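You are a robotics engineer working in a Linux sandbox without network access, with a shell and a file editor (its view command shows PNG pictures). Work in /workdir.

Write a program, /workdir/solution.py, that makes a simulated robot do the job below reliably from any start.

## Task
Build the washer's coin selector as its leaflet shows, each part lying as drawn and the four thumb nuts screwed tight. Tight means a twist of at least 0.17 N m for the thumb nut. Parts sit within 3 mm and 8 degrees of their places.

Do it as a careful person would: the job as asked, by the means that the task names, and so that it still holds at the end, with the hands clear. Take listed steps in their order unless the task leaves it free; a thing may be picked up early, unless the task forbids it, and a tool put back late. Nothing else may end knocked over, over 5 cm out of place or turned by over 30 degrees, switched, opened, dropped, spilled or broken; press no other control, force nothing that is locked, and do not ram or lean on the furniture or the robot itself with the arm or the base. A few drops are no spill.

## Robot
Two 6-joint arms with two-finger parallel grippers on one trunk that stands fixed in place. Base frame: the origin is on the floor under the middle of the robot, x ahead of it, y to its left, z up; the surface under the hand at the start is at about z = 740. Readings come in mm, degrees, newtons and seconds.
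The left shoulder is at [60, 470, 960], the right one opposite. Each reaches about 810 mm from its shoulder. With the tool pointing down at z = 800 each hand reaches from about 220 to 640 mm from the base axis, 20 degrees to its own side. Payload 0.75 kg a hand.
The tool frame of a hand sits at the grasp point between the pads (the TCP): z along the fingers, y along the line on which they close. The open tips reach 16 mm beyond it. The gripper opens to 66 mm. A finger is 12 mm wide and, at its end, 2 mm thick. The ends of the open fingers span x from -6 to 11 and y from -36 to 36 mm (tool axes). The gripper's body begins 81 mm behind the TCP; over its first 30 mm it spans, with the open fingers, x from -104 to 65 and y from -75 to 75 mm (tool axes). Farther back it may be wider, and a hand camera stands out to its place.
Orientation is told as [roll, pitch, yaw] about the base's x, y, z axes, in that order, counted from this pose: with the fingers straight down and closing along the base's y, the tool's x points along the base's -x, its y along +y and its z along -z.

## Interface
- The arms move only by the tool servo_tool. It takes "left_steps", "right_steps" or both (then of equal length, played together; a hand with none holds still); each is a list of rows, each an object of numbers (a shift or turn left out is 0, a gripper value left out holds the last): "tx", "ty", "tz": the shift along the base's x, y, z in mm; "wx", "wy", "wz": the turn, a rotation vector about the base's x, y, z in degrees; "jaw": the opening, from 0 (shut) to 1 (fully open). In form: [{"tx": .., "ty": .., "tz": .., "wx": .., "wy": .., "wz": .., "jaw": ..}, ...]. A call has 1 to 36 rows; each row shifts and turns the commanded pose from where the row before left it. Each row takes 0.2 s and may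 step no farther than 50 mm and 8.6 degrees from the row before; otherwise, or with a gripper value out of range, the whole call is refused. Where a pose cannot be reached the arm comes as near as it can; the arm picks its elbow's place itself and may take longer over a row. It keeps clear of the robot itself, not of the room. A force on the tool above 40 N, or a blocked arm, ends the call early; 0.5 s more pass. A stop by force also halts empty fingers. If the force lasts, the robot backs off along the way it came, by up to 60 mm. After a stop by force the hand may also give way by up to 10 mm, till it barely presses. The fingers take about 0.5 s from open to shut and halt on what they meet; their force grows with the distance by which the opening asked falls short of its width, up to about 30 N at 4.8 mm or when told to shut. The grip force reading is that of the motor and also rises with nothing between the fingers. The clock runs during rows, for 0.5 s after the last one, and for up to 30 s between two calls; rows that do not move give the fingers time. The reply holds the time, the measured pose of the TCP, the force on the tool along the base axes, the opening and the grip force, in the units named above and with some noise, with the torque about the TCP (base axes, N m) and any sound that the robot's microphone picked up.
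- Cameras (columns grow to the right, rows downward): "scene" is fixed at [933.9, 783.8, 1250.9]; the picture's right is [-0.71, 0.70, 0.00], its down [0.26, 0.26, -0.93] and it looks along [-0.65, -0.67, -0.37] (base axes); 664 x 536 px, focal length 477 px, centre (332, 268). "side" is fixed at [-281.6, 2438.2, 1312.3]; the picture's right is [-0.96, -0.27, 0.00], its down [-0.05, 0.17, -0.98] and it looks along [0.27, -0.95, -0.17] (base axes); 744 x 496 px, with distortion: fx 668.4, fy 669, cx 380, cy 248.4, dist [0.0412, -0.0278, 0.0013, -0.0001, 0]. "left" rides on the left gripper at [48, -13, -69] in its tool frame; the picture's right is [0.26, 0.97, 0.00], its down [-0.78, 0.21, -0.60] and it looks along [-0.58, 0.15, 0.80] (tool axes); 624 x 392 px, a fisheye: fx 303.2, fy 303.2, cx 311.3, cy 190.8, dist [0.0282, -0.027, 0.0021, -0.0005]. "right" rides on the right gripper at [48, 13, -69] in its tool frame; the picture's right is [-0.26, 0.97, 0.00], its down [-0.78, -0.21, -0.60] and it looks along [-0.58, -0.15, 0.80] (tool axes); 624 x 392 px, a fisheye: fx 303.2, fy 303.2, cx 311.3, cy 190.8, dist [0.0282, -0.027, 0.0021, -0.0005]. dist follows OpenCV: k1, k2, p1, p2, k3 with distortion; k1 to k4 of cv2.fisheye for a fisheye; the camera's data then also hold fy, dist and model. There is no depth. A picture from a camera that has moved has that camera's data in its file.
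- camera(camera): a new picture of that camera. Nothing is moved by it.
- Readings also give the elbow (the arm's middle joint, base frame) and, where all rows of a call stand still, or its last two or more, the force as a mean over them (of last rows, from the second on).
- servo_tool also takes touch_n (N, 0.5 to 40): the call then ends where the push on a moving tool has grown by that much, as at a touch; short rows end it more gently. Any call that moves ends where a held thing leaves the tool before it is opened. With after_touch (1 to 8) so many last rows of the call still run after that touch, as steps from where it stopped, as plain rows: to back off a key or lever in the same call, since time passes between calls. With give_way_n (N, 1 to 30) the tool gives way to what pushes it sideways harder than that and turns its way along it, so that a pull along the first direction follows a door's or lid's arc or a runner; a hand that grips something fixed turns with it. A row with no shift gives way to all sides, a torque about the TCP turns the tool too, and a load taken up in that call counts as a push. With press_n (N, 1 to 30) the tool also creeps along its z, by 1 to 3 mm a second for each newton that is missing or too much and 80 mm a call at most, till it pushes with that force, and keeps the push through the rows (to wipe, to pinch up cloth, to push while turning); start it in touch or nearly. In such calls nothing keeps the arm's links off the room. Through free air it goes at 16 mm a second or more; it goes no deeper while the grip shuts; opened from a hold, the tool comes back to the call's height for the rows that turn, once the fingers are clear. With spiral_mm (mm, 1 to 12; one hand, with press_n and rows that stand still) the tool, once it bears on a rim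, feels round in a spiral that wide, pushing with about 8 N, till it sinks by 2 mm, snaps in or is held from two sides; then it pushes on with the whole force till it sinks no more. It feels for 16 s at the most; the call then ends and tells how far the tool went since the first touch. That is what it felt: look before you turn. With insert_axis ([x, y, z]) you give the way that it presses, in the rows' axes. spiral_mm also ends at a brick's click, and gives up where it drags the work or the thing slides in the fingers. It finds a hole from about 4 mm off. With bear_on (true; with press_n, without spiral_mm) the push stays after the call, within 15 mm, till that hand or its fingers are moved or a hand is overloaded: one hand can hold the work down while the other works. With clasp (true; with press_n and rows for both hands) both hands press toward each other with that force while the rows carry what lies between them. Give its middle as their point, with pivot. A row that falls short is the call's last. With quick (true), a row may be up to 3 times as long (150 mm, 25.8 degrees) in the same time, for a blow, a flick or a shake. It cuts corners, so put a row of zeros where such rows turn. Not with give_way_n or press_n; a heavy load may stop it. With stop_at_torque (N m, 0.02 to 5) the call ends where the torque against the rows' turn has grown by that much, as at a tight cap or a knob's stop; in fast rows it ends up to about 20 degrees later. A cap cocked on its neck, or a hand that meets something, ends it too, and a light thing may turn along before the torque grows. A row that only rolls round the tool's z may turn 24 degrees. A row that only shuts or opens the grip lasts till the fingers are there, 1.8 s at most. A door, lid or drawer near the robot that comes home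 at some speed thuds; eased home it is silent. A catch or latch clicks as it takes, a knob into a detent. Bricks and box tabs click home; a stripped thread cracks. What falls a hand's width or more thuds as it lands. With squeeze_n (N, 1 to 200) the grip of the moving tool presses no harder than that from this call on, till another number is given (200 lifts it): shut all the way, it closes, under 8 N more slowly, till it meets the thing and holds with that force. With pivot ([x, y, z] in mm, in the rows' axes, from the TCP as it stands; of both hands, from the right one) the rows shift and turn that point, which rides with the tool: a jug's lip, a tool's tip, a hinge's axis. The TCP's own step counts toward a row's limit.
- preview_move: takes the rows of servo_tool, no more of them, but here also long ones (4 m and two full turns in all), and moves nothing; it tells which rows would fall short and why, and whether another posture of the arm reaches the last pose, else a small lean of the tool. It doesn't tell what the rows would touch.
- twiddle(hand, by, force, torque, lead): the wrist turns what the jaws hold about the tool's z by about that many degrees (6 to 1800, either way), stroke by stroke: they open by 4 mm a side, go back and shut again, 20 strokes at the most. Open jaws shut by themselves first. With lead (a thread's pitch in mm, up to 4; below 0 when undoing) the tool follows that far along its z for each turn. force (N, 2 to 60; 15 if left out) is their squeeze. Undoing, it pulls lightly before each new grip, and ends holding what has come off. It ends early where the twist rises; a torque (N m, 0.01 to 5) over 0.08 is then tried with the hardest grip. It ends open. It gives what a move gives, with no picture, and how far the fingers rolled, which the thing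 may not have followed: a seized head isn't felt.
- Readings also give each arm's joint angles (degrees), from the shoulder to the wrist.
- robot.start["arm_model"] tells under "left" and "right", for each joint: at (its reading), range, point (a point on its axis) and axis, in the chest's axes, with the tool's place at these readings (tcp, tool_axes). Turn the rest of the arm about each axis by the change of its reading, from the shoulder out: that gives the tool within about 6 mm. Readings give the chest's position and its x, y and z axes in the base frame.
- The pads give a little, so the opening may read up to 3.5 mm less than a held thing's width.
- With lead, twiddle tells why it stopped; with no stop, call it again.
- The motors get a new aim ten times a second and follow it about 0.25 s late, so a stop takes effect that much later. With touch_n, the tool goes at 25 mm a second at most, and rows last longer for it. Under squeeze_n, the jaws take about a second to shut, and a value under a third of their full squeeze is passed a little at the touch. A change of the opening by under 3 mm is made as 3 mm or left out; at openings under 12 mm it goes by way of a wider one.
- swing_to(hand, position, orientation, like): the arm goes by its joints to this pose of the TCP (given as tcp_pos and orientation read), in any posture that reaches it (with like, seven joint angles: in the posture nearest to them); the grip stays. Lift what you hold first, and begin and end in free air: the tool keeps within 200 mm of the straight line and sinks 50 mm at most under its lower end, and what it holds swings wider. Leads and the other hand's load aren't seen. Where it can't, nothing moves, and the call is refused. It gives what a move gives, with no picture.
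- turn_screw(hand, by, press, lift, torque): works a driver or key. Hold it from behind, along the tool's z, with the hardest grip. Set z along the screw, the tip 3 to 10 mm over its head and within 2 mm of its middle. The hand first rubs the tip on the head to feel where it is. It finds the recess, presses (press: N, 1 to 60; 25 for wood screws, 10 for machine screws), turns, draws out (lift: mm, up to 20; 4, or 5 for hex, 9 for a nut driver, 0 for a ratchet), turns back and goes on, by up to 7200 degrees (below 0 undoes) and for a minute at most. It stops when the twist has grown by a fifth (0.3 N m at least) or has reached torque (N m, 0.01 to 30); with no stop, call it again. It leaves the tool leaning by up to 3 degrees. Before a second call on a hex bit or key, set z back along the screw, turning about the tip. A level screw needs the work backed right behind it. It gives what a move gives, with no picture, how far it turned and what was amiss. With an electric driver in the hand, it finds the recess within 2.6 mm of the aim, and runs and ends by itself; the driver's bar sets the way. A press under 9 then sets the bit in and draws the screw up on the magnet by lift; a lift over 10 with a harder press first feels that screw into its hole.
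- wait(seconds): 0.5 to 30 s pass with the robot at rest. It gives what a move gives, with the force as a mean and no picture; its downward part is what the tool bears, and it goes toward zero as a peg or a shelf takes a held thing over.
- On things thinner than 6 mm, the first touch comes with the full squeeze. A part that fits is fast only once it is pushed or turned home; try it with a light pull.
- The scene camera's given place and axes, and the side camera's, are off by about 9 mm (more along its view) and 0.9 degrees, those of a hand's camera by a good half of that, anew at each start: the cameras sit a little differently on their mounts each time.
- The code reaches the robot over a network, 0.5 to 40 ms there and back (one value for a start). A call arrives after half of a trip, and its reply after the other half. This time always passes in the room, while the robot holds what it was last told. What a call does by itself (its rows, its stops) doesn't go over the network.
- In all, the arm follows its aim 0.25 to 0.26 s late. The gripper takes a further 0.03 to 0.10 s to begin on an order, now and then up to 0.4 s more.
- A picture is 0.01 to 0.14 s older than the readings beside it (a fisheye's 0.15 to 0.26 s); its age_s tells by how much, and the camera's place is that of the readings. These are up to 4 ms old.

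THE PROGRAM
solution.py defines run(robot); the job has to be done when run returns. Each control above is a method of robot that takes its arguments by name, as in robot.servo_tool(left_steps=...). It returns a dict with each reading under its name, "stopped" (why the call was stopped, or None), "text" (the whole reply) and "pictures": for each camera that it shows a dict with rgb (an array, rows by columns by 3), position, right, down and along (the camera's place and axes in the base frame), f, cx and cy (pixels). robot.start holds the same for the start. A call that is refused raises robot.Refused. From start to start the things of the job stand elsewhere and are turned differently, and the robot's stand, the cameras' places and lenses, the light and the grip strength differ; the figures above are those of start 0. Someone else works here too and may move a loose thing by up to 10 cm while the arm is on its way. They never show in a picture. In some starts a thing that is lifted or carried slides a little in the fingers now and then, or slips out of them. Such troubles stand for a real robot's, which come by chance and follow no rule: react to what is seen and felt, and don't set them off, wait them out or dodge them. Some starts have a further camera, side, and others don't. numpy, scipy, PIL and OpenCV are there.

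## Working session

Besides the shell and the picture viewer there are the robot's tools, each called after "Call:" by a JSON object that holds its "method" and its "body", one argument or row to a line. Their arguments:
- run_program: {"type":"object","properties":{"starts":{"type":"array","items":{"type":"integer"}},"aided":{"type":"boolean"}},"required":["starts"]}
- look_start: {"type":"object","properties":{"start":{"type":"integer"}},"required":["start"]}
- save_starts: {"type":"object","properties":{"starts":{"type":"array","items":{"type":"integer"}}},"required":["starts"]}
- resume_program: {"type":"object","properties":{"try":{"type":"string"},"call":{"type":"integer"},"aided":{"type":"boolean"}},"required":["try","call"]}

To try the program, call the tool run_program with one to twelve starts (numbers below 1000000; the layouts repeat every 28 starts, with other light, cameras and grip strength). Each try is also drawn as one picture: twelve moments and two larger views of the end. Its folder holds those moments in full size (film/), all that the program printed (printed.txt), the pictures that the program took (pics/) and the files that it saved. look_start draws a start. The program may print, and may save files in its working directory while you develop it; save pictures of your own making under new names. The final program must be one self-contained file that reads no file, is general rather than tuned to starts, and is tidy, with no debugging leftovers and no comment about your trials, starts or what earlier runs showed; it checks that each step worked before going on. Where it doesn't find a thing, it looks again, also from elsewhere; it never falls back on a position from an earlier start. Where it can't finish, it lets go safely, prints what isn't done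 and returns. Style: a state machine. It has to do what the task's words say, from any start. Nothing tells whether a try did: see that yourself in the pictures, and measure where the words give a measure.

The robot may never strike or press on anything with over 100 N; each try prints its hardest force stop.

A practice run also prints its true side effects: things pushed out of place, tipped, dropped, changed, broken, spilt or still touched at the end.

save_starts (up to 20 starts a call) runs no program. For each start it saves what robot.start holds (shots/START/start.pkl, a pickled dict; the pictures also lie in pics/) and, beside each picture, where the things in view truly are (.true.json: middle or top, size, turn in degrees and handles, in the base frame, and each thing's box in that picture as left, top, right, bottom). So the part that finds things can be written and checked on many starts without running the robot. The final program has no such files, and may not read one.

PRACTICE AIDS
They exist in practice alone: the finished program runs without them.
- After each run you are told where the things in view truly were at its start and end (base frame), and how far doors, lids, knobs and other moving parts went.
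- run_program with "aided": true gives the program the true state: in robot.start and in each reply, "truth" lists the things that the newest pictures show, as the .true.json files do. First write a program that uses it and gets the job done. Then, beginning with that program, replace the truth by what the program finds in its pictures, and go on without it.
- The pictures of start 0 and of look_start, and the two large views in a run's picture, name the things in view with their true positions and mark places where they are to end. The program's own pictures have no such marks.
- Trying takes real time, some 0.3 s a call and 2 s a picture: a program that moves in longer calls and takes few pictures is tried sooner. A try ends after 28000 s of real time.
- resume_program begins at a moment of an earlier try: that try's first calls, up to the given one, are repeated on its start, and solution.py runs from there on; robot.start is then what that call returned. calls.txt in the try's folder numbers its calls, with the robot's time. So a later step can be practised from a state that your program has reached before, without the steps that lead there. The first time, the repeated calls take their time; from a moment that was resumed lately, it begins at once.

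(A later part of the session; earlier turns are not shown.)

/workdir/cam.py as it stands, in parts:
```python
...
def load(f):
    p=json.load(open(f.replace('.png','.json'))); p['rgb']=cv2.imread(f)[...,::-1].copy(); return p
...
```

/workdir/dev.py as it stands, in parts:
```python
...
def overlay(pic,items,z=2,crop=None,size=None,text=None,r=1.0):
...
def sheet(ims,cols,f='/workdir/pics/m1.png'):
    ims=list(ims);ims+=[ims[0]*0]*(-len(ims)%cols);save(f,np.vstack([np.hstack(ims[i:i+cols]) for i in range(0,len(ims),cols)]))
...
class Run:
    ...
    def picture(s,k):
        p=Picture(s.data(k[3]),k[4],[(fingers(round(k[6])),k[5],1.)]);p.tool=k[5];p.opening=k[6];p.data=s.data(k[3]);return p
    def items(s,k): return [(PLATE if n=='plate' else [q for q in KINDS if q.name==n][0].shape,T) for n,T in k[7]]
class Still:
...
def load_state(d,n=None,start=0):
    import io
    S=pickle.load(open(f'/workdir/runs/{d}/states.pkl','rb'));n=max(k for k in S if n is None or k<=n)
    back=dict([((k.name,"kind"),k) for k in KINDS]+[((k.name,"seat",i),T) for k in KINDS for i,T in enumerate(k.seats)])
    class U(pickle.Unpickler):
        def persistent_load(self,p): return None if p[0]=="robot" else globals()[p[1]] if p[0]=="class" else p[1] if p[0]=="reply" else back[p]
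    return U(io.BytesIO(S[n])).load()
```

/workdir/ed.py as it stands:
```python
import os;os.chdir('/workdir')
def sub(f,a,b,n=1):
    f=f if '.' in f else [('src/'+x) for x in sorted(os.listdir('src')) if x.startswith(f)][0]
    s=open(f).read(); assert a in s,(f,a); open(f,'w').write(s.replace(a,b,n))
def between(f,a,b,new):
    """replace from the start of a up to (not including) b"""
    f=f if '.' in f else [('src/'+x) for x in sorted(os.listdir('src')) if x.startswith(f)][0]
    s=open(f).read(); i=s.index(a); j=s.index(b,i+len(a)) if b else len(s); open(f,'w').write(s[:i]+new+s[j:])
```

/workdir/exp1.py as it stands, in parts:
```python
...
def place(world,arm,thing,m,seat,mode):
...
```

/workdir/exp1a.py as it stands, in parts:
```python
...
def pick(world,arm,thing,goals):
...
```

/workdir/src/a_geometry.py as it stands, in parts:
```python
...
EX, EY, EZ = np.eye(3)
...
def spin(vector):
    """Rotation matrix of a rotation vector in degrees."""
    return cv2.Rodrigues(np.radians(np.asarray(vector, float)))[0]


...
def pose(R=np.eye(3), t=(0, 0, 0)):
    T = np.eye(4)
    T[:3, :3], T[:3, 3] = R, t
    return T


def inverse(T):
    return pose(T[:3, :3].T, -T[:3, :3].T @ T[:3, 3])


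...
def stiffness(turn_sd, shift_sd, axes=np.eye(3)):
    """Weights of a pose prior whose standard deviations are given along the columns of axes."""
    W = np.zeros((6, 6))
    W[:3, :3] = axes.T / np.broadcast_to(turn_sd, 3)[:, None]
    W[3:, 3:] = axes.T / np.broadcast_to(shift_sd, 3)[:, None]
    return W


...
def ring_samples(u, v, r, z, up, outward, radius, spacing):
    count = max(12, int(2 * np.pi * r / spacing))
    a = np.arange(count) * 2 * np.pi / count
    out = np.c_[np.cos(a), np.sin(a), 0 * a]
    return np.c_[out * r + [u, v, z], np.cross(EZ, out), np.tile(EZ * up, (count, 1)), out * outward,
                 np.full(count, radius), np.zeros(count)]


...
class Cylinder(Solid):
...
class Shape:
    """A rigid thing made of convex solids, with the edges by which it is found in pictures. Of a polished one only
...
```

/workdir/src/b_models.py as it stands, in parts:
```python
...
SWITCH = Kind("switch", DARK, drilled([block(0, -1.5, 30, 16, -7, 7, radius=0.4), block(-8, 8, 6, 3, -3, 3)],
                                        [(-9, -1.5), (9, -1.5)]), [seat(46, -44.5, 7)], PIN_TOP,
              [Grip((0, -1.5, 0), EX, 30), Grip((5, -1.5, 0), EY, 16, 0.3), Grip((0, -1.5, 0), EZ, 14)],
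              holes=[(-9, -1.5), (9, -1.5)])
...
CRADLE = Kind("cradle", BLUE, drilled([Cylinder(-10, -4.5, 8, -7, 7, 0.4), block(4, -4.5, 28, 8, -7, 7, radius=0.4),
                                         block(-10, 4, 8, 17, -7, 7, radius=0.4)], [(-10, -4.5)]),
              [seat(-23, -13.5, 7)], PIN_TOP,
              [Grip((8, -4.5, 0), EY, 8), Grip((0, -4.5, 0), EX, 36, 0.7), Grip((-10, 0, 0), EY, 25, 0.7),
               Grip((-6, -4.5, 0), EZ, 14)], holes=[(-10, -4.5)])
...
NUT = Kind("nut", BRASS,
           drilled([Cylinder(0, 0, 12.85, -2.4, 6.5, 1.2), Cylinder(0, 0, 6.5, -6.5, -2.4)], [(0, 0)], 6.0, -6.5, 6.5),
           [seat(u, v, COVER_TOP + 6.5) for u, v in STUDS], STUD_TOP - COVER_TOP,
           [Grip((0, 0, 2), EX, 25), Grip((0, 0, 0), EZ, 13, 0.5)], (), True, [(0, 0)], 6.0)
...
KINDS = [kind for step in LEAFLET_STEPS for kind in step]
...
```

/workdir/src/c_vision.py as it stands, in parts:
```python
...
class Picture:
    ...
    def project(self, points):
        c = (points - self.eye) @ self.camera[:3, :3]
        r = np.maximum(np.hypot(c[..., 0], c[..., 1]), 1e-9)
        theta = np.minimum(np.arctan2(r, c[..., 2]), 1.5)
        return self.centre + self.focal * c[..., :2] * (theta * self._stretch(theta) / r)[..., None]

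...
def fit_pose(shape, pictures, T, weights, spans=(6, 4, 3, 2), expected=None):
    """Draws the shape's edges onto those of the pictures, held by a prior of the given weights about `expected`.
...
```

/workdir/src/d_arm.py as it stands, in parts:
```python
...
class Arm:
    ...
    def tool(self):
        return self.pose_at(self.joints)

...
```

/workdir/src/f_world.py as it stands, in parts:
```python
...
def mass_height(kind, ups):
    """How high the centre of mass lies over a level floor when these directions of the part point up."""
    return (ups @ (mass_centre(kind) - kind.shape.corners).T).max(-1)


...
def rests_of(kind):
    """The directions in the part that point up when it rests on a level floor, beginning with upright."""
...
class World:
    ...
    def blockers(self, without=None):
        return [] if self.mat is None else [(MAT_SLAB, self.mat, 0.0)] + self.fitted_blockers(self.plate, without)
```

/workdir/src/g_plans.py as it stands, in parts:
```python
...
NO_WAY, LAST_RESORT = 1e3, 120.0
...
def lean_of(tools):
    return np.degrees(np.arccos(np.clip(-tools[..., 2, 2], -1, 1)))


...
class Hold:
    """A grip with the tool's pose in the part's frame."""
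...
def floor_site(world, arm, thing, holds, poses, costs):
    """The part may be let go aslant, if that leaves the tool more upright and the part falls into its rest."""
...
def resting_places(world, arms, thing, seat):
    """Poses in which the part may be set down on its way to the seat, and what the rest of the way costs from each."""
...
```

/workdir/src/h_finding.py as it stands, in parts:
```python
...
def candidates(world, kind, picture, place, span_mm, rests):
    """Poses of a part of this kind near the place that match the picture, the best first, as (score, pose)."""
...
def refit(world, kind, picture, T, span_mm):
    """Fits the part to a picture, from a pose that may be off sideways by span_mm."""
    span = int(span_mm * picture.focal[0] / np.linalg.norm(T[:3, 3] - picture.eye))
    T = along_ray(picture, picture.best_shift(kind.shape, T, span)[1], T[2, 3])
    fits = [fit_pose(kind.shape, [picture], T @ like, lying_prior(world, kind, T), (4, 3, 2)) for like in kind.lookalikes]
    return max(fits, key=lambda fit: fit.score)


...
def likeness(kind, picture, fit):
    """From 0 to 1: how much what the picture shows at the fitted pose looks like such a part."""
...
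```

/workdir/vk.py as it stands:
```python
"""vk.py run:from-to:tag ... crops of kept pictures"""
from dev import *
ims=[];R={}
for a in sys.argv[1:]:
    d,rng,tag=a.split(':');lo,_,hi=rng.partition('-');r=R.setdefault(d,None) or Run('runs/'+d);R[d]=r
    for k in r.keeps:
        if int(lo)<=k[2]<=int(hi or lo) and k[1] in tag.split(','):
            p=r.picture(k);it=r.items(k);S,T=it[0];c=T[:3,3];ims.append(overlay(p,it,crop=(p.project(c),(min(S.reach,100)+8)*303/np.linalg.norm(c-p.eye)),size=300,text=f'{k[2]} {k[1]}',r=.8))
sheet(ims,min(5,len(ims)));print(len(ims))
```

```bash
cd /workdir && awk -F'[][]' '$2>=1066 && $2<=1150' runs/034_start23/notes.txt | grep -v -e ' down ' -e sight | cut -c1-200; cat dev.py | head -70; python3 vk.py 034_start23:1076-1150:seen,near,check
```

```text
[1067]   load 0.82 0.68 [ 0.03  0.5  -0.01 -0.77  0.   -0.41] [ 5.51  0.   13.41]
[1067] == carry nut left
[1068]    >> servo_tool stopped in row 7 (left hand): the held thing left the tool; the commanded pose is now the measured one
[1068] == slipped nut left
[1068] ! slipped
[1070] == choose nut left
[1070] == search nut left
[1076]   found nut 0.80 [287.32 169.07 756.08] tilt 0.32
[1076]   finds nut 0.20 [403. -10.];
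[1076] == choose nut left
[1076]   plan nut left cost 1.84 seat leans 19.98 20.14 width 25 [287.32 169.07 756.08]
[1076] == approach nut left
[1078]   seen 0.62 [-0.38  0.25 -0.    0.34  1.09 -1.65]
[1078] == grasp nut left
[1082]   near 0.63 0.40 [-0.47 -0.86  1.24  0.24  1.12 -0.97]
[1085]   near 0.55 0.41 [-0.34 -0.5   4.56 -0.24  1.68 -1.11]
[1086]   grip 23.30 of 25 32.70 [ 0.04  0.07 -0.01  0.54  1.05  0.2 ]
[1088]   load 0.67 0.43 [ 0.94  0.81 -0.36 -0.39  0.16 -1.18] [ 4.73  0.16 15.63]
[1088] == carry nut left
[1090] ! slid? 0.31 0.68 [-1.   -2.06  0.22  1.87 -0.11  1.61]
[1090]   load 0.68 0.49 [0. 0. 0. 0. 0. 0.] [ 6.6   0.05 17.25]
[1090] == insert nut left
[1093]   load 0.71 0.51 [-0.22  0.03 -0.08  0.09 -0.03 -0.21] [ 6.69  0.02 17.04]
[1096]   load 0.70 0.52 [-0.23  0.09 -0.08  0.09 -0.03 -0.19] [ 6.69  0.02 17.06]
[1099]   load 0.72 0.53 [-0.19  0.09 -0.1   0.08 -0.03 -0.16] [ 6.68  0.02 17.09]
[1102]   load 0.72 0.53 [-0.23  0.   -0.08  0.07 -0.03 -0.15] [ 6.67  0.02 17.1 ]
[1105]   load 0.72 0.53 [-0.21  0.04 -0.08  0.08 -0.03 -0.14] [ 6.68  0.02 17.11]
[1107]   load 0.72 0.52 [-0.3   0.02 -0.06  0.08 -0.04 -0.21] [ 6.68  0.01 17.03]
[1107]   peck 1 True [-0.21 -0.49 11.33] depth 5.67 of 4.20 tilt 0.21
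[1107] == put_home nut left
[1108]   home [ 0.66  0.15 -0.05 -1.55  0.21 -2.81]
[1109]   load 0.74 0.53 [-0.22 -0.1  -0.08  0.06 -0.05 -0.17] [ 6.66  0.01 17.07]
[1109]   peck 1 True [-0.39  0.58 -3.17] depth 20.17 of 4.50 tilt 0.53
[1111] == check nut left
[1114]   CHECK nut 2 0.68 [-179.77    1.12   -1.99   -0.29   -0.33   -0.35]
[1116]   CHECK nut 3 0.69 [-179.37    2.03   -1.55   -0.1    -0.22   -0.56]
[1118]   CHECK nut 4 0.68 [-179.23    0.88   -1.46   -0.16   -0.19   -0.48]
[1118] ! not home
[1118] == choose nut left
[1118]   plan nut right cost 27.36 relay leans 38.33 38.86 width 25 [384.59 -86.43 786.99]
[1118] == approach nut left
[1121]   seen 0.47 [-0.81 -0.74 -0.   -0.61 -0.08 -2.74]
[1121] == grasp nut right
[1125]   near 0.48 0.41 [ 0.41  1.52  0.76 -0.38  0.   -0.98]
[1128]   near 0.46 0.41 [-0.95  2.28 -1.11 -0.45  0.27 -1.23]
[1129]   grip 23.70 of 25 33.10 [-0.24  0.24 -0.17  0.73 -1.1   0.09]
[1131] ! slid? 0.41 0.47 [-0.12  3.87 -0.23  1.09  0.08 -5.24]
[1131]   load 0.41 0.38 [ 0.25 -1.33  0.1   0.69 -0.15 -2.5 ] [ 0.27 -0.15 12.83]
[1131] == carry nut right
[1131] == set_down nut right
[1138] == choose nut right
[1138]   plan nut right cost 44.41 relay leans 35.00 43.00 width 25 [385.56 -81.83 787.5 ]
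[1138] == approach nut right
[1140]   seen 0.26 [ 2.32 -1.36 -0.    2.1  -4.07  0.02]
[1140] == choose nut right
[1140] == search nut right
[1146]   finds nut 0.72 [380. -49.]; nut 0.29 [424. -50.]; nut 0.27 [384. -88.]; nut 0.26 [385. -89.]; nut 0.26 [485.  25.]; nut 0.24 [393.  30.]; nut 0.23 [485.  34.]; nut 0.23 [485.  34.];
[1146]   found nut 0.72 [380.14 -49.13 786.86] tilt 19.06
[1146] == choose nut right
[1146]   plan nut right cost 10.39 relay leans 7.46 11.60 width 25 [380.14 -49.13 786.86]
[1146] == approach nut right
[1148]   seen 0.74 [16.01 11.1  -0.03 -2.24  2.28  2.27]
[1148] == choose nut right
[1148]   plan nut right cost 0.00 seat leans 0.00 0.34 width 25 [377.91 -46.85 789.13]
[1148] == approach nut right
[1150]   seen 0.71 [ 0.1   0.24  0.    0.73 -0.29 -0.32]
[1150] == grasp nut right
"""exec the sources into this namespace + drawing helpers"""
import glob as _g, pickle, json, time, sys, glob
from scipy.optimize import least_squares
for _f in sorted(_g.glob('/workdir/src/*.py')): exec(compile(open(_f).read(),_f,'exec'))
np.set_printoptions(precision=2,suppress=True,linewidth=200)
def save(f,im): cv2.imwrite(f,np.ascontiguousarray(im[...,::-1]))
def loadpic(f):
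    p=json.load(open(f.replace('.png','.json'))); p['rgb']=cv2.imread(f)[...,::-1].copy(); return p
def camT(p): return pose(Rotation.from_matrix(np.array([p['right'],p['down'],p['along']]).T).as_matrix(),p['position'])
def overlay(pic,items,z=2,crop=None,size=None,text=None,r=1.0):
    if crop is not None:
        (u,v),half=crop;z=size/(2*half);o=np.array([u-half,v-half])
        im=cv2.warpAffine(pic.rgb,np.array([[z,0,-o[0]*z],[0,z,-o[1]*z]]),(size,size),flags=cv2.INTER_CUBIC)
    else:
        o=np.array([-.5+.5/z]*2);im=cv2.resize(pic.rgb,None,fx=z,fy=z,interpolation=cv2.INTER_CUBIC)
    for shape,T in items:
        _,px,_,sil=pic.trace(shape,T)
        for p,s in zip(px,sil): cv2.circle(im,tuple(int(a) for a in (p-o)*z*16),int(16*r),(255,0,255) if s else (0,255,255),-1,cv2.LINE_AA,4)
    im=np.ascontiguousarray(im[::-1,::-1])
    if text:
        for i,l in enumerate(text.split('\n')): cv2.putText(im,l,(3,13+14*i),0,.45,(0,0,0),3);cv2.putText(im,l,(3,13+14*i),0,.45,(255,255,255),1)
    return im
def sheet(ims,cols,f='/workdir/pics/m1.png'):
    ims=list(ims);ims+=[ims[0]*0]*(-len(ims)%cols);save(f,np.vstack([np.hstack(ims[i:i+cols]) for i in range(0,len(ims),cols)]))
def note(*a): print(*[f"{x:.2f}" if isinstance(x,(float,np.floating)) else x for x in a])
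def keep(*a,**k): pass
class Run:
    def __init__(s,d):
        s.log=pickle.load(open(d+'/log.pkl','rb'));s.calls={e[1]:e for e in s.log if e[0]!='keep'};s.keeps=[e for e in s.log if e[0]=='keep']
    def data(s,n):
        p=dict(s.calls[n][3]['pic']);p['rgb']=cv2.imdecode(p['rgb'],1);return p
    def picture(s,k):
        p=Picture(s.data(k[3]),k[4],[(fingers(round(k[6])),k[5],1.)]);p.tool=k[5];p.opening=k[6];p.data=s.data(k[3]);return p
    def items(s,k): return [(PLATE if n=='plate' else [q for q in KINDS if q.name==n][0].shape,T) for n,T in k[7]]
class Still:
    def __init__(s,n): s.start=pickle.load(open(f'/workdir/shots/{n}/start.pkl','rb'))
def checkpoint(*a): pass
def load_state(d,n=None,start=0):
    import io
    S=pickle.load(open(f'/workdir/runs/{d}/states.pkl','rb'));n=max(k for k in S if n is None or k<=n)
    back=dict([((k.name,"kind"),k) for k in KINDS]+[((k.name,"seat",i),T) for k in KINDS for i,T in enumerate(k.seats)])
    class U(pickle.Unpickler):
        def persistent_load(self,p): return None if p[0]=="robot" else globals()[p[1]] if p[0]=="class" else p[1] if p[0]=="reply" else back[p]
    return U(io.BytesIO(S[n])).load()
13
```

View /workdir/pics/m1.png

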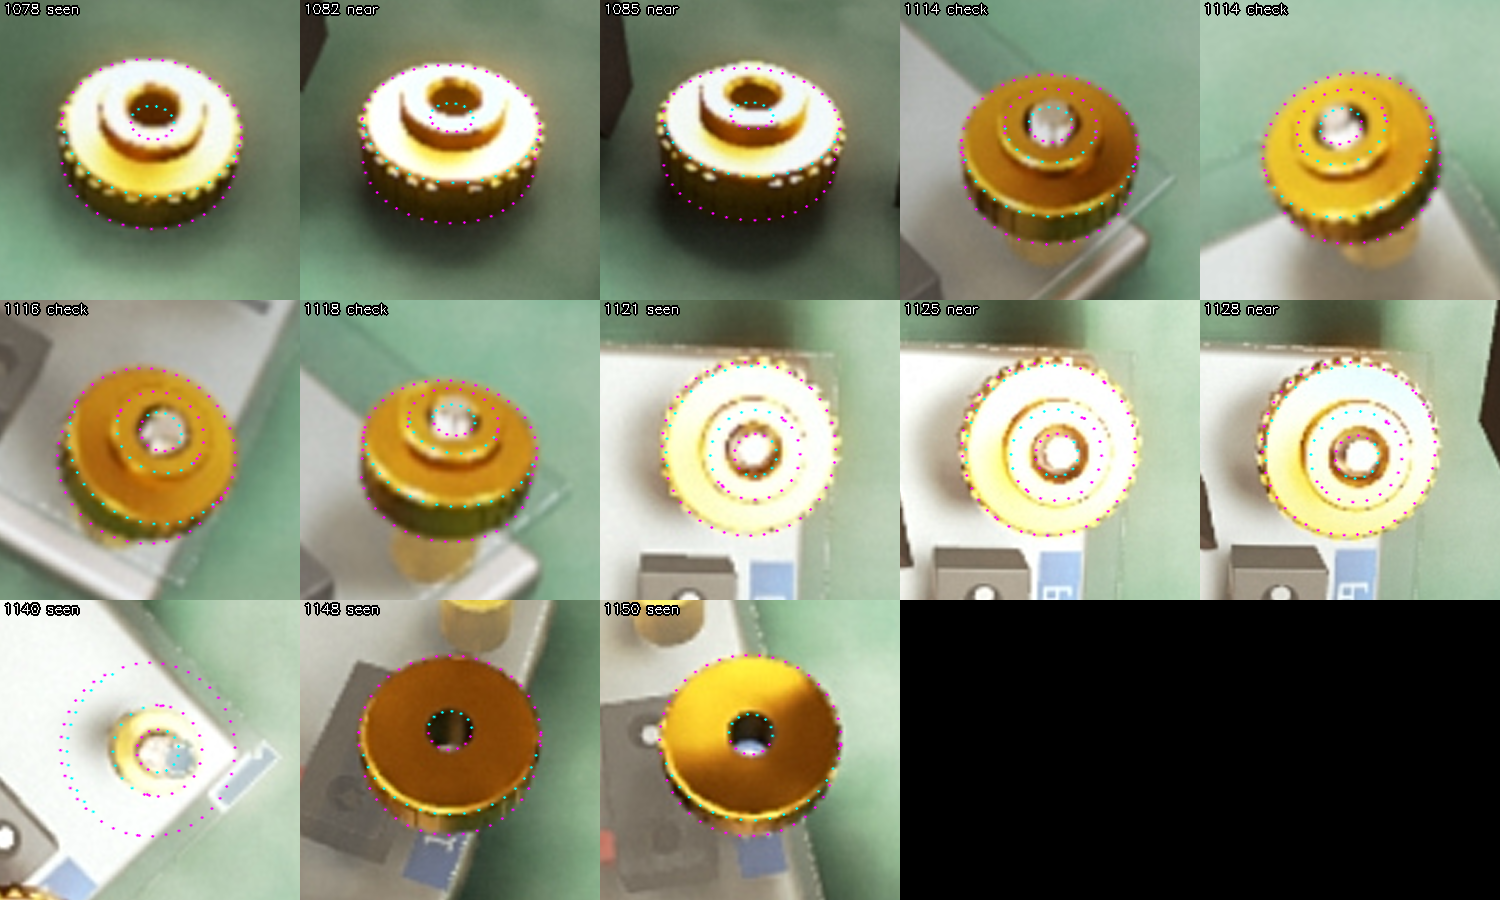

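```bash
cd /workdir && cat > t57.py <<'EOF'
"""upright against upside-down likeness on recorded 'seen' pictures"""
from dev import *
import os
for k in (NUT,SWITCH,CRADLE): print(k.name,[(u.round(2),round(float(mass_height(k,u)),1)) for u in rests_of(k)])
out={}
for d in sorted(os.path.basename(p) for p in glob.glob('runs/03[234]_*')):
    r=Run('runs/'+d);job,_=load_state(d,100);w=job.world
    for k in r.keeps:
        if k[1]=='seen' and k[7][0][0] in('nut','switch','cradle'):
            kind=[q for q in KINDS if q.name==k[7][0][0]][0];T=k[7][0][1];p=r.picture(k)
            if abs(T[2,2])<.9: continue
            sc=[]
            for up in (EZ,-EZ):
                best=0
                for _,C in candidates(w,kind,p,T[:3,3],14,[up])[:4]:
                    best=max(best,likeness(kind,p,refit(w,kind,p,C,1)))
                sc.append(best)
            out.setdefault(kind.name,[]).append((round(sc[1]-sc[0],2),round(sc[0],2),d[2:3]+'_'+d[9:],k[2]))
for n,v in out.items(): v.sort(reverse=True);print(n,len(v),v[:14],'median',v[len(v)//2])
EOF
timeout 570 python3 t57.py
```

```text
nut [(array([0., 0., 1.]), 7.9), (array([ 0., -0., -1.]), 5.1), (array([0.2 , 0.98, 0.  ]), 12.6)]
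switch [(array([0., 0., 1.]), 7.0), (array([ 0., -0., -1.]), 7.0), (array([-0.,  1., -0.]), 8.2), (array([-0.15, -0.99,  0.  ]), 10.0), (array([ 0. , -0.8, -0.6]), 10.5), (array([-0. , -0.8,  0.6]), 10.5), (array([ 1.,  0., -0.]), 14.9), (array([-1.,  0.,  0.]), 15.1)]
cradle [(array([0., 0., 1.]), 7.0), (array([-0.,  0., -1.]), 7.0), (array([-0.14,  0.99, -0.  ]), 9.2), (array([-0.48, -0.88,  0.  ]), 12.3), (array([ 0.97, -0.24, -0.  ]), 12.9), (array([0.98, 0.2 , 0.  ]), 13.8), (array([-1.,  0., -0.]), 22.4)]
switch 23 [(-0.0, 0.75, '4_18', 300), (-0.03, 0.63, '4_24', 396), (-0.09, 0.69, '4_14', 289), (-0.09, 0.68, '3_8', 376), (-0.1, 0.85, '2_22', 322), (-0.1, 0.69, '4_2', 316), (-0.1, 0.69, '2_8', 434), (-0.1, 0.68, '2_3', 317), (-0.1, 0.68, '2_0', 292), (-0.11, 0.7, '2_15', 330), (-0.12, 0.73, '4_17', 375), (-0.12, 0.71, '3_4', 325), (-0.12, 0.71, '3_24', 387), (-0.12, 0.69, '2_9', 481)] median (-0.12, 0.71, '3_4', 325)
cradle 26 [(-0.12, 0.7, '4_23', 409), (-0.15, 0.66, '2_0', 361), (-0.17, 0.73, '4_17', 464), (-0.17, 0.72, '2_8', 526), (-0.17, 0.69, '2_15', 397), (-0.18, 0.67, '4_18', 424), (-0.19, 0.69, '2_9', 691), (-0.2, 0.76, '4_20', 414), (-0.2, 0.74, '3_8', 489), (-0.2, 0.73, '3_8', 469), (-0.2, 0.7, '4_2', 427), (-0.2, 0.65, '4_18', 403), (-0.21, 0.76, '2_3', 456), (-0.22, 0.79, '2_11', 753)] median (-0.22, 0.79, '2_11', 753)
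nut 97 [(0.05, 0.62, '3_4', 967), (0.03, 0.34, '3_4', 1290), (0.02, 0.32, '3_4', 1067), (0.01, 0.27, '4_23', 1140), (-0.02, 0.59, '4_23', 1078), (-0.02, 0.44, '3_4', 1001), (-0.02, 0.42, '3_8', 1170), (-0.07, 0.5, '4_23', 1150), (-0.08, 0.53, '4_12', 1131), (-0.09, 0.54, '4_17', 1143), (-0.12, 0.65, '4_14', 924), (-0.12, 0.61, '4_23', 1121), (-0.12, 0.55, '3_24', 1278), (-0.12, 0.46, '3_24', 703)] median (-0.22, 0.73, '2_22', 970)
```

```bash
cd /workdir && cat > t58.py <<'EOF'
"""confirmed edge counts, upright against upside-down nut"""
from dev import *
import os
out=[];ims=[]
for d in sorted(os.path.basename(p) for p in glob.glob('runs/03[234]_*')):
    r=Run('runs/'+d);job,_=load_state(d,100);w=job.world
    for k in r.keeps:
        if k[1] in('seen','near') and k[7][0][0]=='nut':
            kind=NUT;T=k[7][0][1];p=r.picture(k)
            if abs(T[2,2])<.9: continue
            if T[2,2]<0: T=T@pose(spin(180*EX),(0,0,-4.1))
            fs=[]
            for S in (T,T@pose(spin(180*EX),(0,0,4.1))):
                fs.append(fit_pose(kind.shape,[p],S,stiffness([1.5,1.5,4],[2,2,1.2]),(4,3,2)))
            a,b=fs
            out.append((round(b.score*b.count/max(a.score*a.count,1e-6),2),round(b.score-a.score,2),round(a.score,2),d[2:3]+'_'+d[9:],k[2],k[1],overlay(p,[],crop=(p.project(T[:3,3]),21*303/np.linalg.norm(T[:3,3]-p.eye)),size=180,text=f'{d[2:]} {k[2]}')))
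out.sort(key=lambda e:-e[0]);print(len(out));[print(e[:6]) for e in out[:24]];print(out[len(out)//2][:6])
sheet([e[6] for e in out[:24]],8)
EOF
timeout 570 python3 t58.py
```

```text
282
(1.56, 0.05, 0.51, '3_4', 1021, 'seen')
(1.46, 0.03, 0.44, '3_4', 1001, 'seen')
(1.43, 0.06, 0.66, '3_4', 967, 'seen')
(1.38, 0.02, 0.33, '3_4', 1031, 'near')
(1.36, 0.03, 0.62, '3_4', 971, 'near')
(1.34, 0.02, 0.39, '4_23', 1128, 'near')
(1.33, -0.0, 0.43, '4_23', 1121, 'seen')
(1.31, -0.04, 0.47, '4_12', 1138, 'near')
(1.25, -0.01, 0.42, '4_23', 1125, 'near')
(1.23, -0.05, 0.6, '3_4', 974, 'near')
(1.22, -0.04, 0.4, '3_4', 1025, 'near')
(1.22, -0.02, 0.23, '4_23', 1140, 'seen')
(1.2, -0.06, 0.34, '3_4', 1067, 'seen')
(1.19, 0.02, 0.31, '2_15', 1227, 'near')
(1.14, -0.04, 0.4, '3_4', 1005, 'near')
(1.14, -0.05, 0.38, '3_4', 1028, 'near')
(1.14, -0.08, 0.68, '4_23', 1078, 'seen')
(1.11, -0.1, 0.66, '4_14', 924, 'seen')
(1.1, -0.09, 0.54, '4_23', 1085, 'near')
(1.09, -0.13, 0.65, '2_11', 1397, 'near')
(1.09, -0.09, 0.6, '3_24', 1721, 'near')
(1.09, -0.11, 0.63, '4_23', 1082, 'near')
(1.08, -0.14, 0.72, '3_24', 1577, 'seen')
(1.08, -0.16, 0.66, '4_24', 91, 'seen')
(0.92, -0.24, 0.78, '4_24', 715, 'seen')
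```

View /workdir/pics/m1.png

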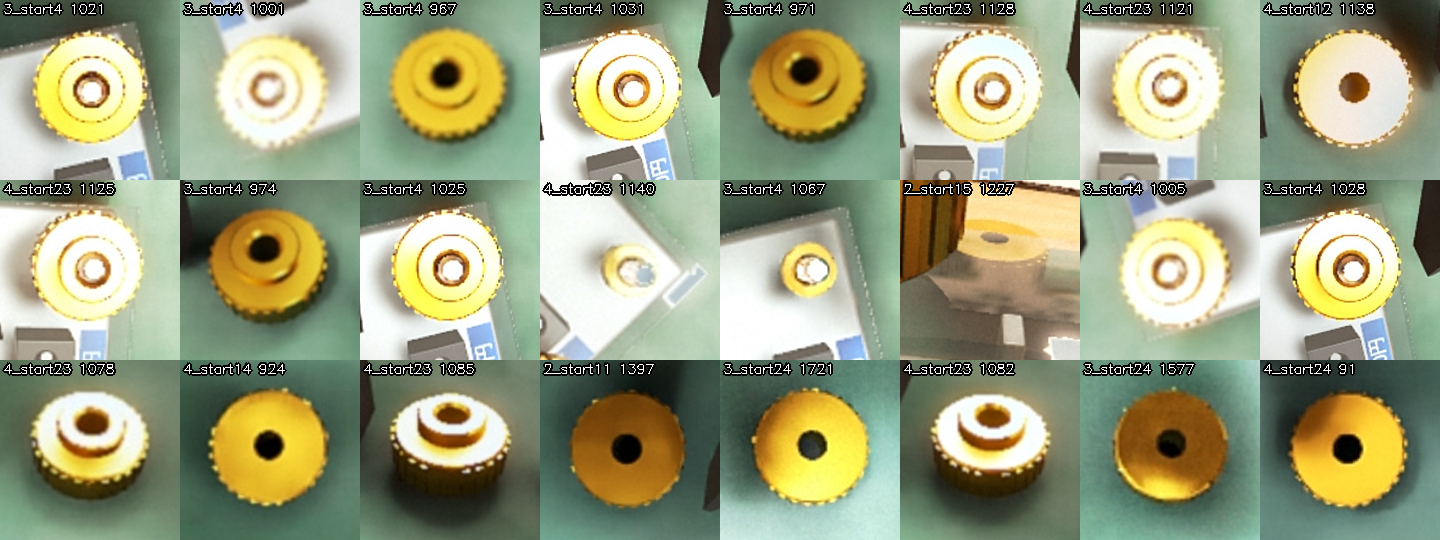

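```bash
cd /workdir && cat > t59.py <<'EOF'
"""fit the nut's collar"""
from dev import *
import os
sel={'033_start4':(960,1035),'034_start23':(1076,1132)}
V=[]
for d,(a,b) in sel.items():
    r=Run('runs/'+d)
    for k in r.keeps:
        if a<=k[2]<=b and k[1] in('seen','near','check','load') and k[7][0][0]=='nut':
            T=k[7][0][1];p=r.picture(k)
            if T[2,2]>0: T=T@pose(spin(180*EX),(0,0,4.1))
            V.append((p,T,f'{d[2:]} {k[2]} {k[1]}'))
pickle.dump([(p.data,p.camera,p.blockers[0][1],p.opening,T,n) for p,T,n in V],open('flipnuts.pkl','wb'))
def model(rc,rr,zc,db,top=6.5,R=12.85,rR=1.2):
    return Shape([Cylinder(0,0,R,zc,6.5,rR),Cylinder(0,0,rc,-top,zc,rr)],[ring_samples(0,0,3,6.5,1,-1,.2,1.3),ring_samples(0,0,db/2,-top,-1,-1,.2,1.3)])
def score(m,show=False):
    fs=[fit_pose(m,[p],T,stiffness([1.5,1.5,4],[2,2,1.2]),(4,3,2,2)) for p,T,n in V]
    if show: sheet([overlay(p,[(m,f.T)],crop=(p.project(f.T[:3,3]),18*303/np.linalg.norm(f.T[:3,3]-p.eye)),size=250,text=f'{n} {f.score:.2f}',r=.7) for (p,T,n),f in list(zip(V,fs))[::2]][:18],6)
    return np.mean([f.score for f in fs])
x=[6.5,.3,-2.4,6.0,6.5];best=score(model(*x));print(len(V),best)
for it in range(3):
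    for i,st in enumerate((.25,.3,.3,.4,.3)):
        for s in (1,-1):
            while True:
                y=list(x);y[i]+=s*st
                if y[1]<0: break
                c=score(model(*y))
                if c>best: best,x=c,y
                else: break
    print(np.round(x,2),best)
score(model(*x),True)
EOF
timeout 570 python3 t59.py
```

```text
42 0.5803956183596145
[ 7.25  0.3  -2.7   6.    6.5 ] 0.6562159098625601
[ 7.5  0.6 -2.7  6.4  6.5] 0.6615526932051129
[ 7.5  0.6 -2.7  6.4  6.5] 0.6615526932051129
```

View /workdir/pics/m1.png

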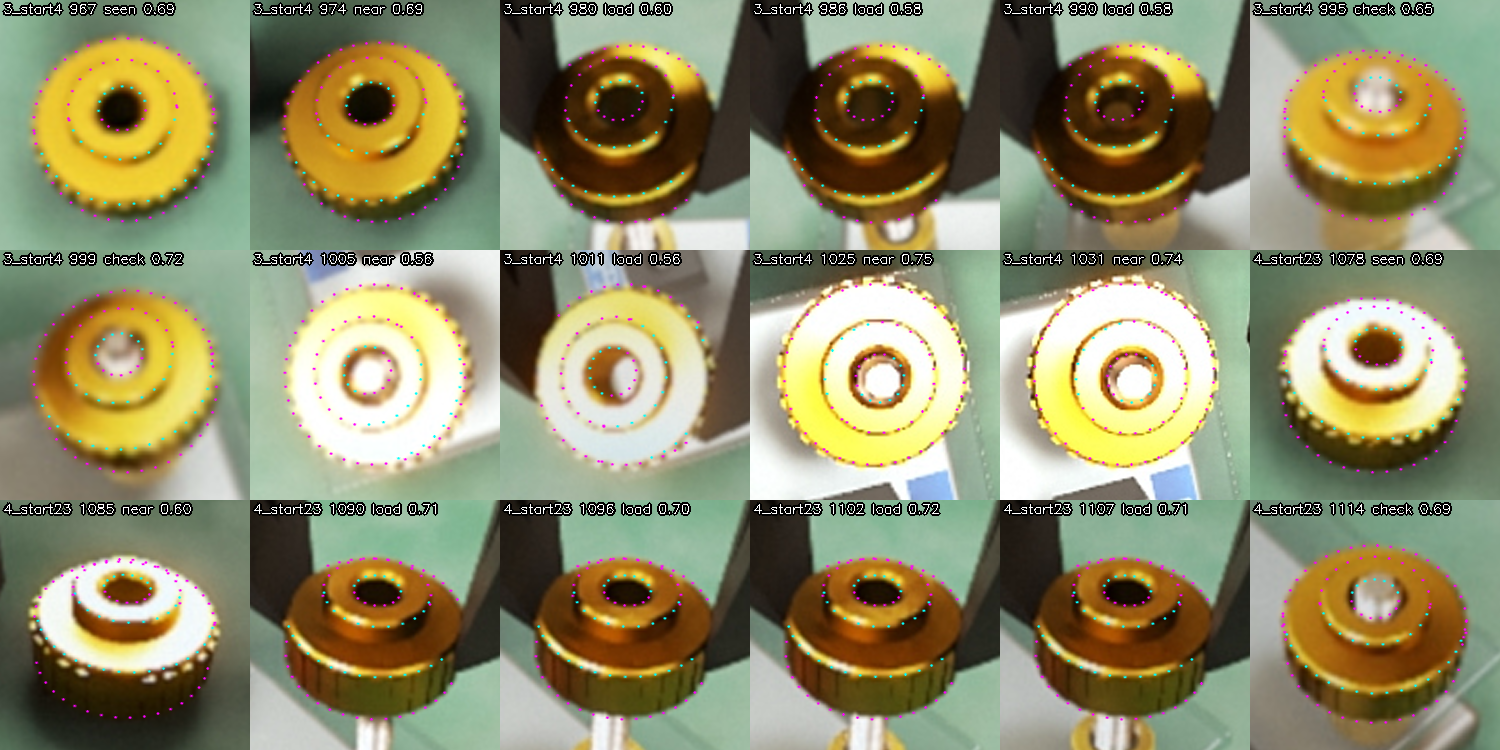

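```bash
cd /workdir && python3 - <<'EOF'
from ed import *
sub('b',"Cylinder(0, 0, 6.5, -6.5, -2.4)]","Cylinder(0, 0, 7.5, -6.5, -2.4, 0.6)]")
EOF
cat > t60.py <<'EOF'
"""separation of upright and upside-down nuts"""
from dev import *
import os
flip={'033_start4':(960,1035),'034_start23':(1076,1132)}
out=[]
for d in sorted(os.path.basename(p) for p in glob.glob('runs/03[234]_*')):
    r=Run('runs/'+d)
    for k in r.keeps:
        if k[1] in('seen','near','load') and k[7][0][0]=='nut':
            T=k[7][0][1];p=r.picture(k)
            if abs(T[2,2])<.9: continue
            if T[2,2]<0: T=T@pose(spin(180*EX),(0,0,4.1))
            a,b=[fit_pose(NUT.shape,[p],S,stiffness([1.5,1.5,4],[2,2,1.2]),(4,3,2)) for S in (T,T@pose(spin(180*EX),(0,0,4.1)))]
            lo,hi=flip.get(d,(0,0))
            if max(a.score,b.score)>.35: out.append((lo<=k[2]<=hi,k[1],round(b.score-a.score,2),round(b.score*b.count/max(a.score*a.count,1e-6),2),round(b.weakest-a.weakest,2),round(a.score,2),d[2:3]+'_'+d[9:],k[2]))
for tag in ('seen','near','load'):
    F=sorted([e[2:] for e in out if e[0] and e[1]==tag]);U=sorted([e[2:] for e in out if not e[0] and e[1]==tag],reverse=True)
    print(tag,'flipped',len(F),F[:7]);print('   upright',len(U),U[:7],U[len(U)//2])
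EOF
timeout 570 python3 t60.py; awk -F'[][]' '$2>=940 && $2<=1085' runs/033_start4/notes.txt | grep -v -e ' down ' -e sight -e ' load ' | cut -c1-170
```

```text
seen flipped 5 [(-0.04, 1.27, 0.04, 0.68, '4_23', 1078), (-0.01, 1.4, 0.02, 0.67, '3_4', 1021), (0.04, 1.32, 0.07, 0.53, '3_4', 1001), (0.04, 1.48, 0.01, 0.57, '4_23', 1121), (0.05, 1.47, 0.02, 0.66, '3_4', 967)]
   upright 90 [(-0.11, 1.1, -0.09, 0.66, '4_14', 924), (-0.14, 0.98, -0.12, 0.64, '4_14', 1138), (-0.15, 1.12, -0.14, 0.72, '3_24', 1577), (-0.15, 1.05, -0.1, 0.7, '2_11', 1255), (-0.15, 1.04, -0.09, 0.62, '4_12', 829), (-0.15, 1.03, -0.2, 0.68, '3_24', 1717), (-0.15, 0.99, -0.16, 0.6, '3_8', 1170)] (-0.23, 0.85, -0.2, 0.62, '4_12', 959)
near flipped 11 [(-0.01, 1.34, 0.04, 0.63, '4_23', 1082), (-0.0, 1.53, -0.06, 0.57, '3_4', 1005), (0.01, 1.39, -0.03, 0.59, '4_23', 1125), (0.01, 1.39, 0.04, 0.69, '3_4', 1025), (0.02, 1.45, 0.04, 0.52, '3_4', 1008), (0.04, 1.36, 0.04, 0.65, '3_4', 1028), (0.06, 1.46, 0.14, 0.65, '3_4', 1031)]
   upright 174 [(0.02, 1.18, -0.01, 0.34, '2_15', 1227), (-0.05, 1.31, -0.0, 0.47, '4_12', 1138), (-0.05, 1.09, -0.02, 0.53, '2_11', 1400), (-0.1, 1.08, -0.08, 0.58, '4_24', 95), (-0.11, 1.1, -0.09, 0.6, '3_24', 1721), (-0.12, 1.12, -0.05, 0.55, '4_12', 1135), (-0.12, 1.06, -0.12, 0.54, '3_8', 1027)] (-0.24, 0.98, -0.21, 0.78, '4_18', 781)
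load flipped 18 [(-0.13, 1.21, 0.05, 0.68, '3_4', 980), (-0.12, 1.24, 0.14, 0.65, '3_4', 990), (-0.11, 1.23, 0.08, 0.65, '3_4', 986), (-0.11, 1.25, 0.02, 0.63, '3_4', 983), (-0.1, 1.29, 0.03, 0.64, '3_4', 988), (-0.05, 1.38, -0.02, 0.74, '4_23', 1109), (-0.02, 1.41, -0.01, 0.72, '4_23', 1105)]
   upright 886 [(-0.04, 1.4, -0.07, 0.56, '3_24', 1840), (-0.05, 1.26, -0.02, 0.53, '4_18', 1003), (-0.06, 1.28, -0.13, 0.53, '3_24', 1759), (-0.06, 1.25, -0.03, 0.54, '4_18', 1000), (-0.06, 1.24, -0.07, 0.51, '4_18', 1216), (-0.07, 1.26, -0.02, 0.51, '3_24', 1762), (-0.07, 1.26, -0.09, 0.51, '4_18', 1213)] (-0.24, 0.98, -0.4, 0.74, '3_24', 1076)
[947] ! nip -0.06 friction 0.05 max 0.28
[947]   twists [0.21 0.2  0.2  0.17 0.09 0.13 0.27 0.28] 23.20
[948] == nip_up nut left
[952]   nut 0.72 [-2.07  1.6   0.07] height -0.06
[953]   nutgrip 23.80 32.60 [ 0.44  0.73 -0.15 -1.09 -1.01 -0.15]
[963] ! nip -0.06 friction 0.05 max 0.32
[963]   twists [0.23 0.24 0.21 0.19 0.11 0.1  0.17 0.18 0.27 0.32] 23.40
[965] == choose nut left
[965]   plan nut left cost 0.09 seat leans 4.62 4.43 width 25 [349.36 358.28 757.07]
[965] == approach nut left
[967]   seen 0.62 [-0.26  0.14  0.   -1.2   2.85 -2.01]
[967] == grasp nut left
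[971]   near 0.62 0.53 [-1.44  0.91  1.24 -0.67  0.02 -1.14]
[974]   near 0.57 0.41 [-0.25  0.18  1.25 -0.65  1.02 -1.58]
[975]   grip 23.20 of 25 33.00 [-0.04  0.04 -0.05 -1.49 -1.57 -0.25]
[977] == carry nut left
[980] == insert nut left
[988]   peck 1 True [ 0.21 -0.37 11.7 ] depth 5.30 of 4.20 tilt 0.22
[988] == put_home nut left
[989]   home [ 0.61  0.31 -0.01 -1.21 -1.89  0.24]
[990]   peck 1 True [-1.23  0.9  -0.02] depth 17.02 of 4.50 tilt 0.33
[992] == check nut left
[995]   CHECK nut 2 0.55 [-179.16   -0.08   -1.07   -0.01   -0.01   -0.66]
[997]   CHECK nut 3 0.62 [-179.74   -0.04   -0.05    0.14    0.1    -0.7 ]
[999]   CHECK nut 4 0.58 [-179.22    0.99   -0.87    0.06   -0.04   -0.74]
[999] ! not home
[999] == choose nut left
[999]   plan nut left cost 28.98 relay leans 30.53 47.18 width 25 [430.91  17.61 784.87]
[999] == approach nut left
[1001]   seen 0.44 [ 0.17  2.57 -0.   -1.2   2.09 -2.21]
[1001] == grasp nut left
[1005]   near 0.51 0.43 [-0.77  2.45  0.65 -0.8   1.07 -0.  ]
[1008]   near 0.47 0.37 [-1.94  1.4   3.    0.13  0.05 -0.31]
[1009]   grip 23.80 of 25 33.30 [-0.12  0.07  0.3  -0.04 -0.01  0.07]
[1011] ! slid? 0.43 0.47 [ 0.81  3.    0.07  1.87  0.06 -1.98]
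[1011] == carry nut left
[1011] == set_down nut left
[1018] == choose nut left
[1018]   plan nut right cost 32.51 relay leans 35.00 43.00 width 25 [428.47  19.64 787.5 ]
[1018] == approach nut left
[1021]   seen 0.53 [ 4.    0.06 -0.    1.9   0.53 -5.44]
[1021] == grasp nut right
[1025]   near 0.50 0.42 [-0.22  1.49 -0.23 -0.44  0.03  0.03]
[1028]   near 0.46 0.40 [ 0.36  1.99 -0.07 -0.14  0.27  0.59]
[1031]   near 0.51 0.43 [ 0.92  1.05 -2.37  0.26 -0.19  0.17]
[1032]   grip 23.80 of 25 32.70 [ 0.13 -0.02 -0.16 -0.53  1.48 -0.14]
[1034] == carry nut right
[1034] == set_down nut right
[1041] == choose nut right
[1041]   plan nut left cost 21.66 relay leans 13.12 18.44 width 25 [631.18 237.36 745.39]
[1041] == approach nut right
[1044]   seen 0.61 [ -2.11 -12.33  -0.46   0.63   2.18   0.46]
[1044] == choose nut left
[1044]   plan nut left cost 4.93 seat leans 13.12 16.66 width 25 [631.81 239.54 745.84]
[1044] == approach nut left
[1046]   seen 0.56 [-2.91 -4.05  0.02  0.03 -0.14 -1.56]
[1046] == grasp nut left
[1050]   near 0.53 0.46 [ 0.12 -0.46 -0.06 -0.13  0.2   1.95]
[1053]   near 0.61 0.52 [ 1.55  0.47 -0.06 -0.16  0.34 -0.08]
[1054]   grip 23.80 of 25 33.30 [-0.06 -0.28 -0.16  0.33 -2.37 -0.7 ]
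[1056] == carry nut left
[1056] == set_down nut left
[1064] == choose nut left
[1064]   plan nut right cost 42.51 relay leans 35.00 43.00 width 25 [435.45  26.68 787.5 ]
[1064] == approach nut left
[1067]   seen 0.36 [-3.06  3.64 -0.   -4.37 -7.44 -3.68]
[1067] == choose nut right
[1067] == search nut right
[1074]   found nut 0.73 [436.48  61.26 785.31] tilt 2.56
[1074]   finds nut 0.71 [438.  59.]; nut 0.67 [533. 184.]; nut 0.27 [709. -62.]; nut 0.26 [423.  19.]; nut 0.26 [419.  31.]; nut 0.22 [526.  25.]; nut 0.20 [482. 164.]; n
[1074] == choose nut left
[1074]   plan nut left cost 0.10 seat leans 5.00 4.58 width 25 [342.54   7.68 757.5 ]
[1074] == approach nut left
[1076]   seen 0.61 [-0.23 -0.21  0.    0.8   1.27 -3.04]
[1076] == grasp nut left
[1080]   near 0.75 0.67 [ 0.34 -0.54 -2.47 -0.02  0.05 -0.64]
[1083]   near 0.68 0.48 [-0.04  0.09  2.65 -0.17 -0.33  0.73]
[1084]   grip 23.80 of 25 33.00 [-0.01 -0.26 -0.11 -0.87 -1.71 -0.83]
```

```bash
cd /workdir && cat > t61.py <<'EOF'
from dev import *
for d,n in (('034_start23',1131),('033_start4',1011),('033_start4',1034)):
    job,name=load_state(d,n);w=job.world;arm=job.arm;th=job.thing
    for t in w.things: t.times_laid=getattr(t,'times_laid',0)
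    m=job.move;print(d,name,'planned',m.hold.cost,m.pick.cost,m.place.cost,lean_of(m.place.tool),m.place.tool[:3,3],'part up',(m.place.tool@inverse(m.hold.tool))[2,:3])
    print(' planned load',inverse(m.hold.tool)[:3,3],inverse(m.hold.tool)[:3,2],'measured',arm.load.T[:3,3],arm.load.T[:3,2])
    poses,costs=resting_places(w,job.arms,th,job.seat)
    for hold in (m.hold,Hold(arm.load.grip,inverse(arm.load.T))):
        s=floor_site(w,arm,th,[hold],poses,costs);print('  least',s.least,(s.costs[0]<NO_WAY).sum(),'of',s.costs.shape, 'minlean',lean_of(s.tools[0]).min())
        b=s.best(0,NO_WAY);print('  ',b and (b.cost,lean_of(b.tool)));b=s.best(0,NO_WAY,200);print('  ',b and (b.cost,lean_of(b.tool)))
EOF
timeout 570 python3 t61.py
```

```text
034_start23 set_down planned 1.5 3.0404409557287235 22.82094312160413 38.86415477041995 [ 423.25 -363.15  775.58] part up [ 0.    0.98 -0.21]
 planned load [ 0.51  0.   13.27] [-0.63  0.    0.78] measured [ 0.27 -0.15 12.83] [-0.65 -0.    0.76]
  least [17.82] 60 of (1, 1080) minlean 12.864154770419907
   (np.float64(17.820943121604127), np.float64(38.864154770419944))
   (np.float64(17.820943121604127), np.float64(38.864154770419944))
  least [1000.] 0 of (1, 1080) minlean 42.608034146646176
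   None
   None
033_start4 set_down planned 1.5 3.079732333858646 24.3976983484534 47.17841489157964 [397.7  295.37 775.19] part up [ 0.   -0.98 -0.21]
 planned load [ 1.03  0.   14.  ] [-0.51 -0.    0.86] measured [ 2.58  0.15 12.61] [-0.49 -0.01  0.87]
  least [19.4] 50 of (1, 1080) minlean 21.17841489157961
   (np.float64(19.3976983484534), np.float64(47.17841489157964))
   (np.float64(19.3976983484534), np.float64(47.17841489157964))
  least [1000.] 0 of (1, 1080) minlean 37.56640456247834
   None
   None
033_start4 set_down planned 0.4 3.49296495378659 28.619180101176482 42.99999999999996 [ 369.54 -247.02  775.  ] part up [-0.    0.98 -0.21]
 planned load [ 1.89  0.   12.01] [-0.57  0.    0.82] measured [ 1.    0.   11.37] [-0.5  -0.01  0.87]
  least [18.62] 54 of (1, 1080) minlean 16.999999999999922
   (np.float64(18.619180101176482), np.float64(42.99999999999996))
   (np.float64(18.619180101176482), np.float64(42.99999999999996))
  least [1000.] 0 of (1, 1080) minlean 51.42768834974275
   None
   None
```

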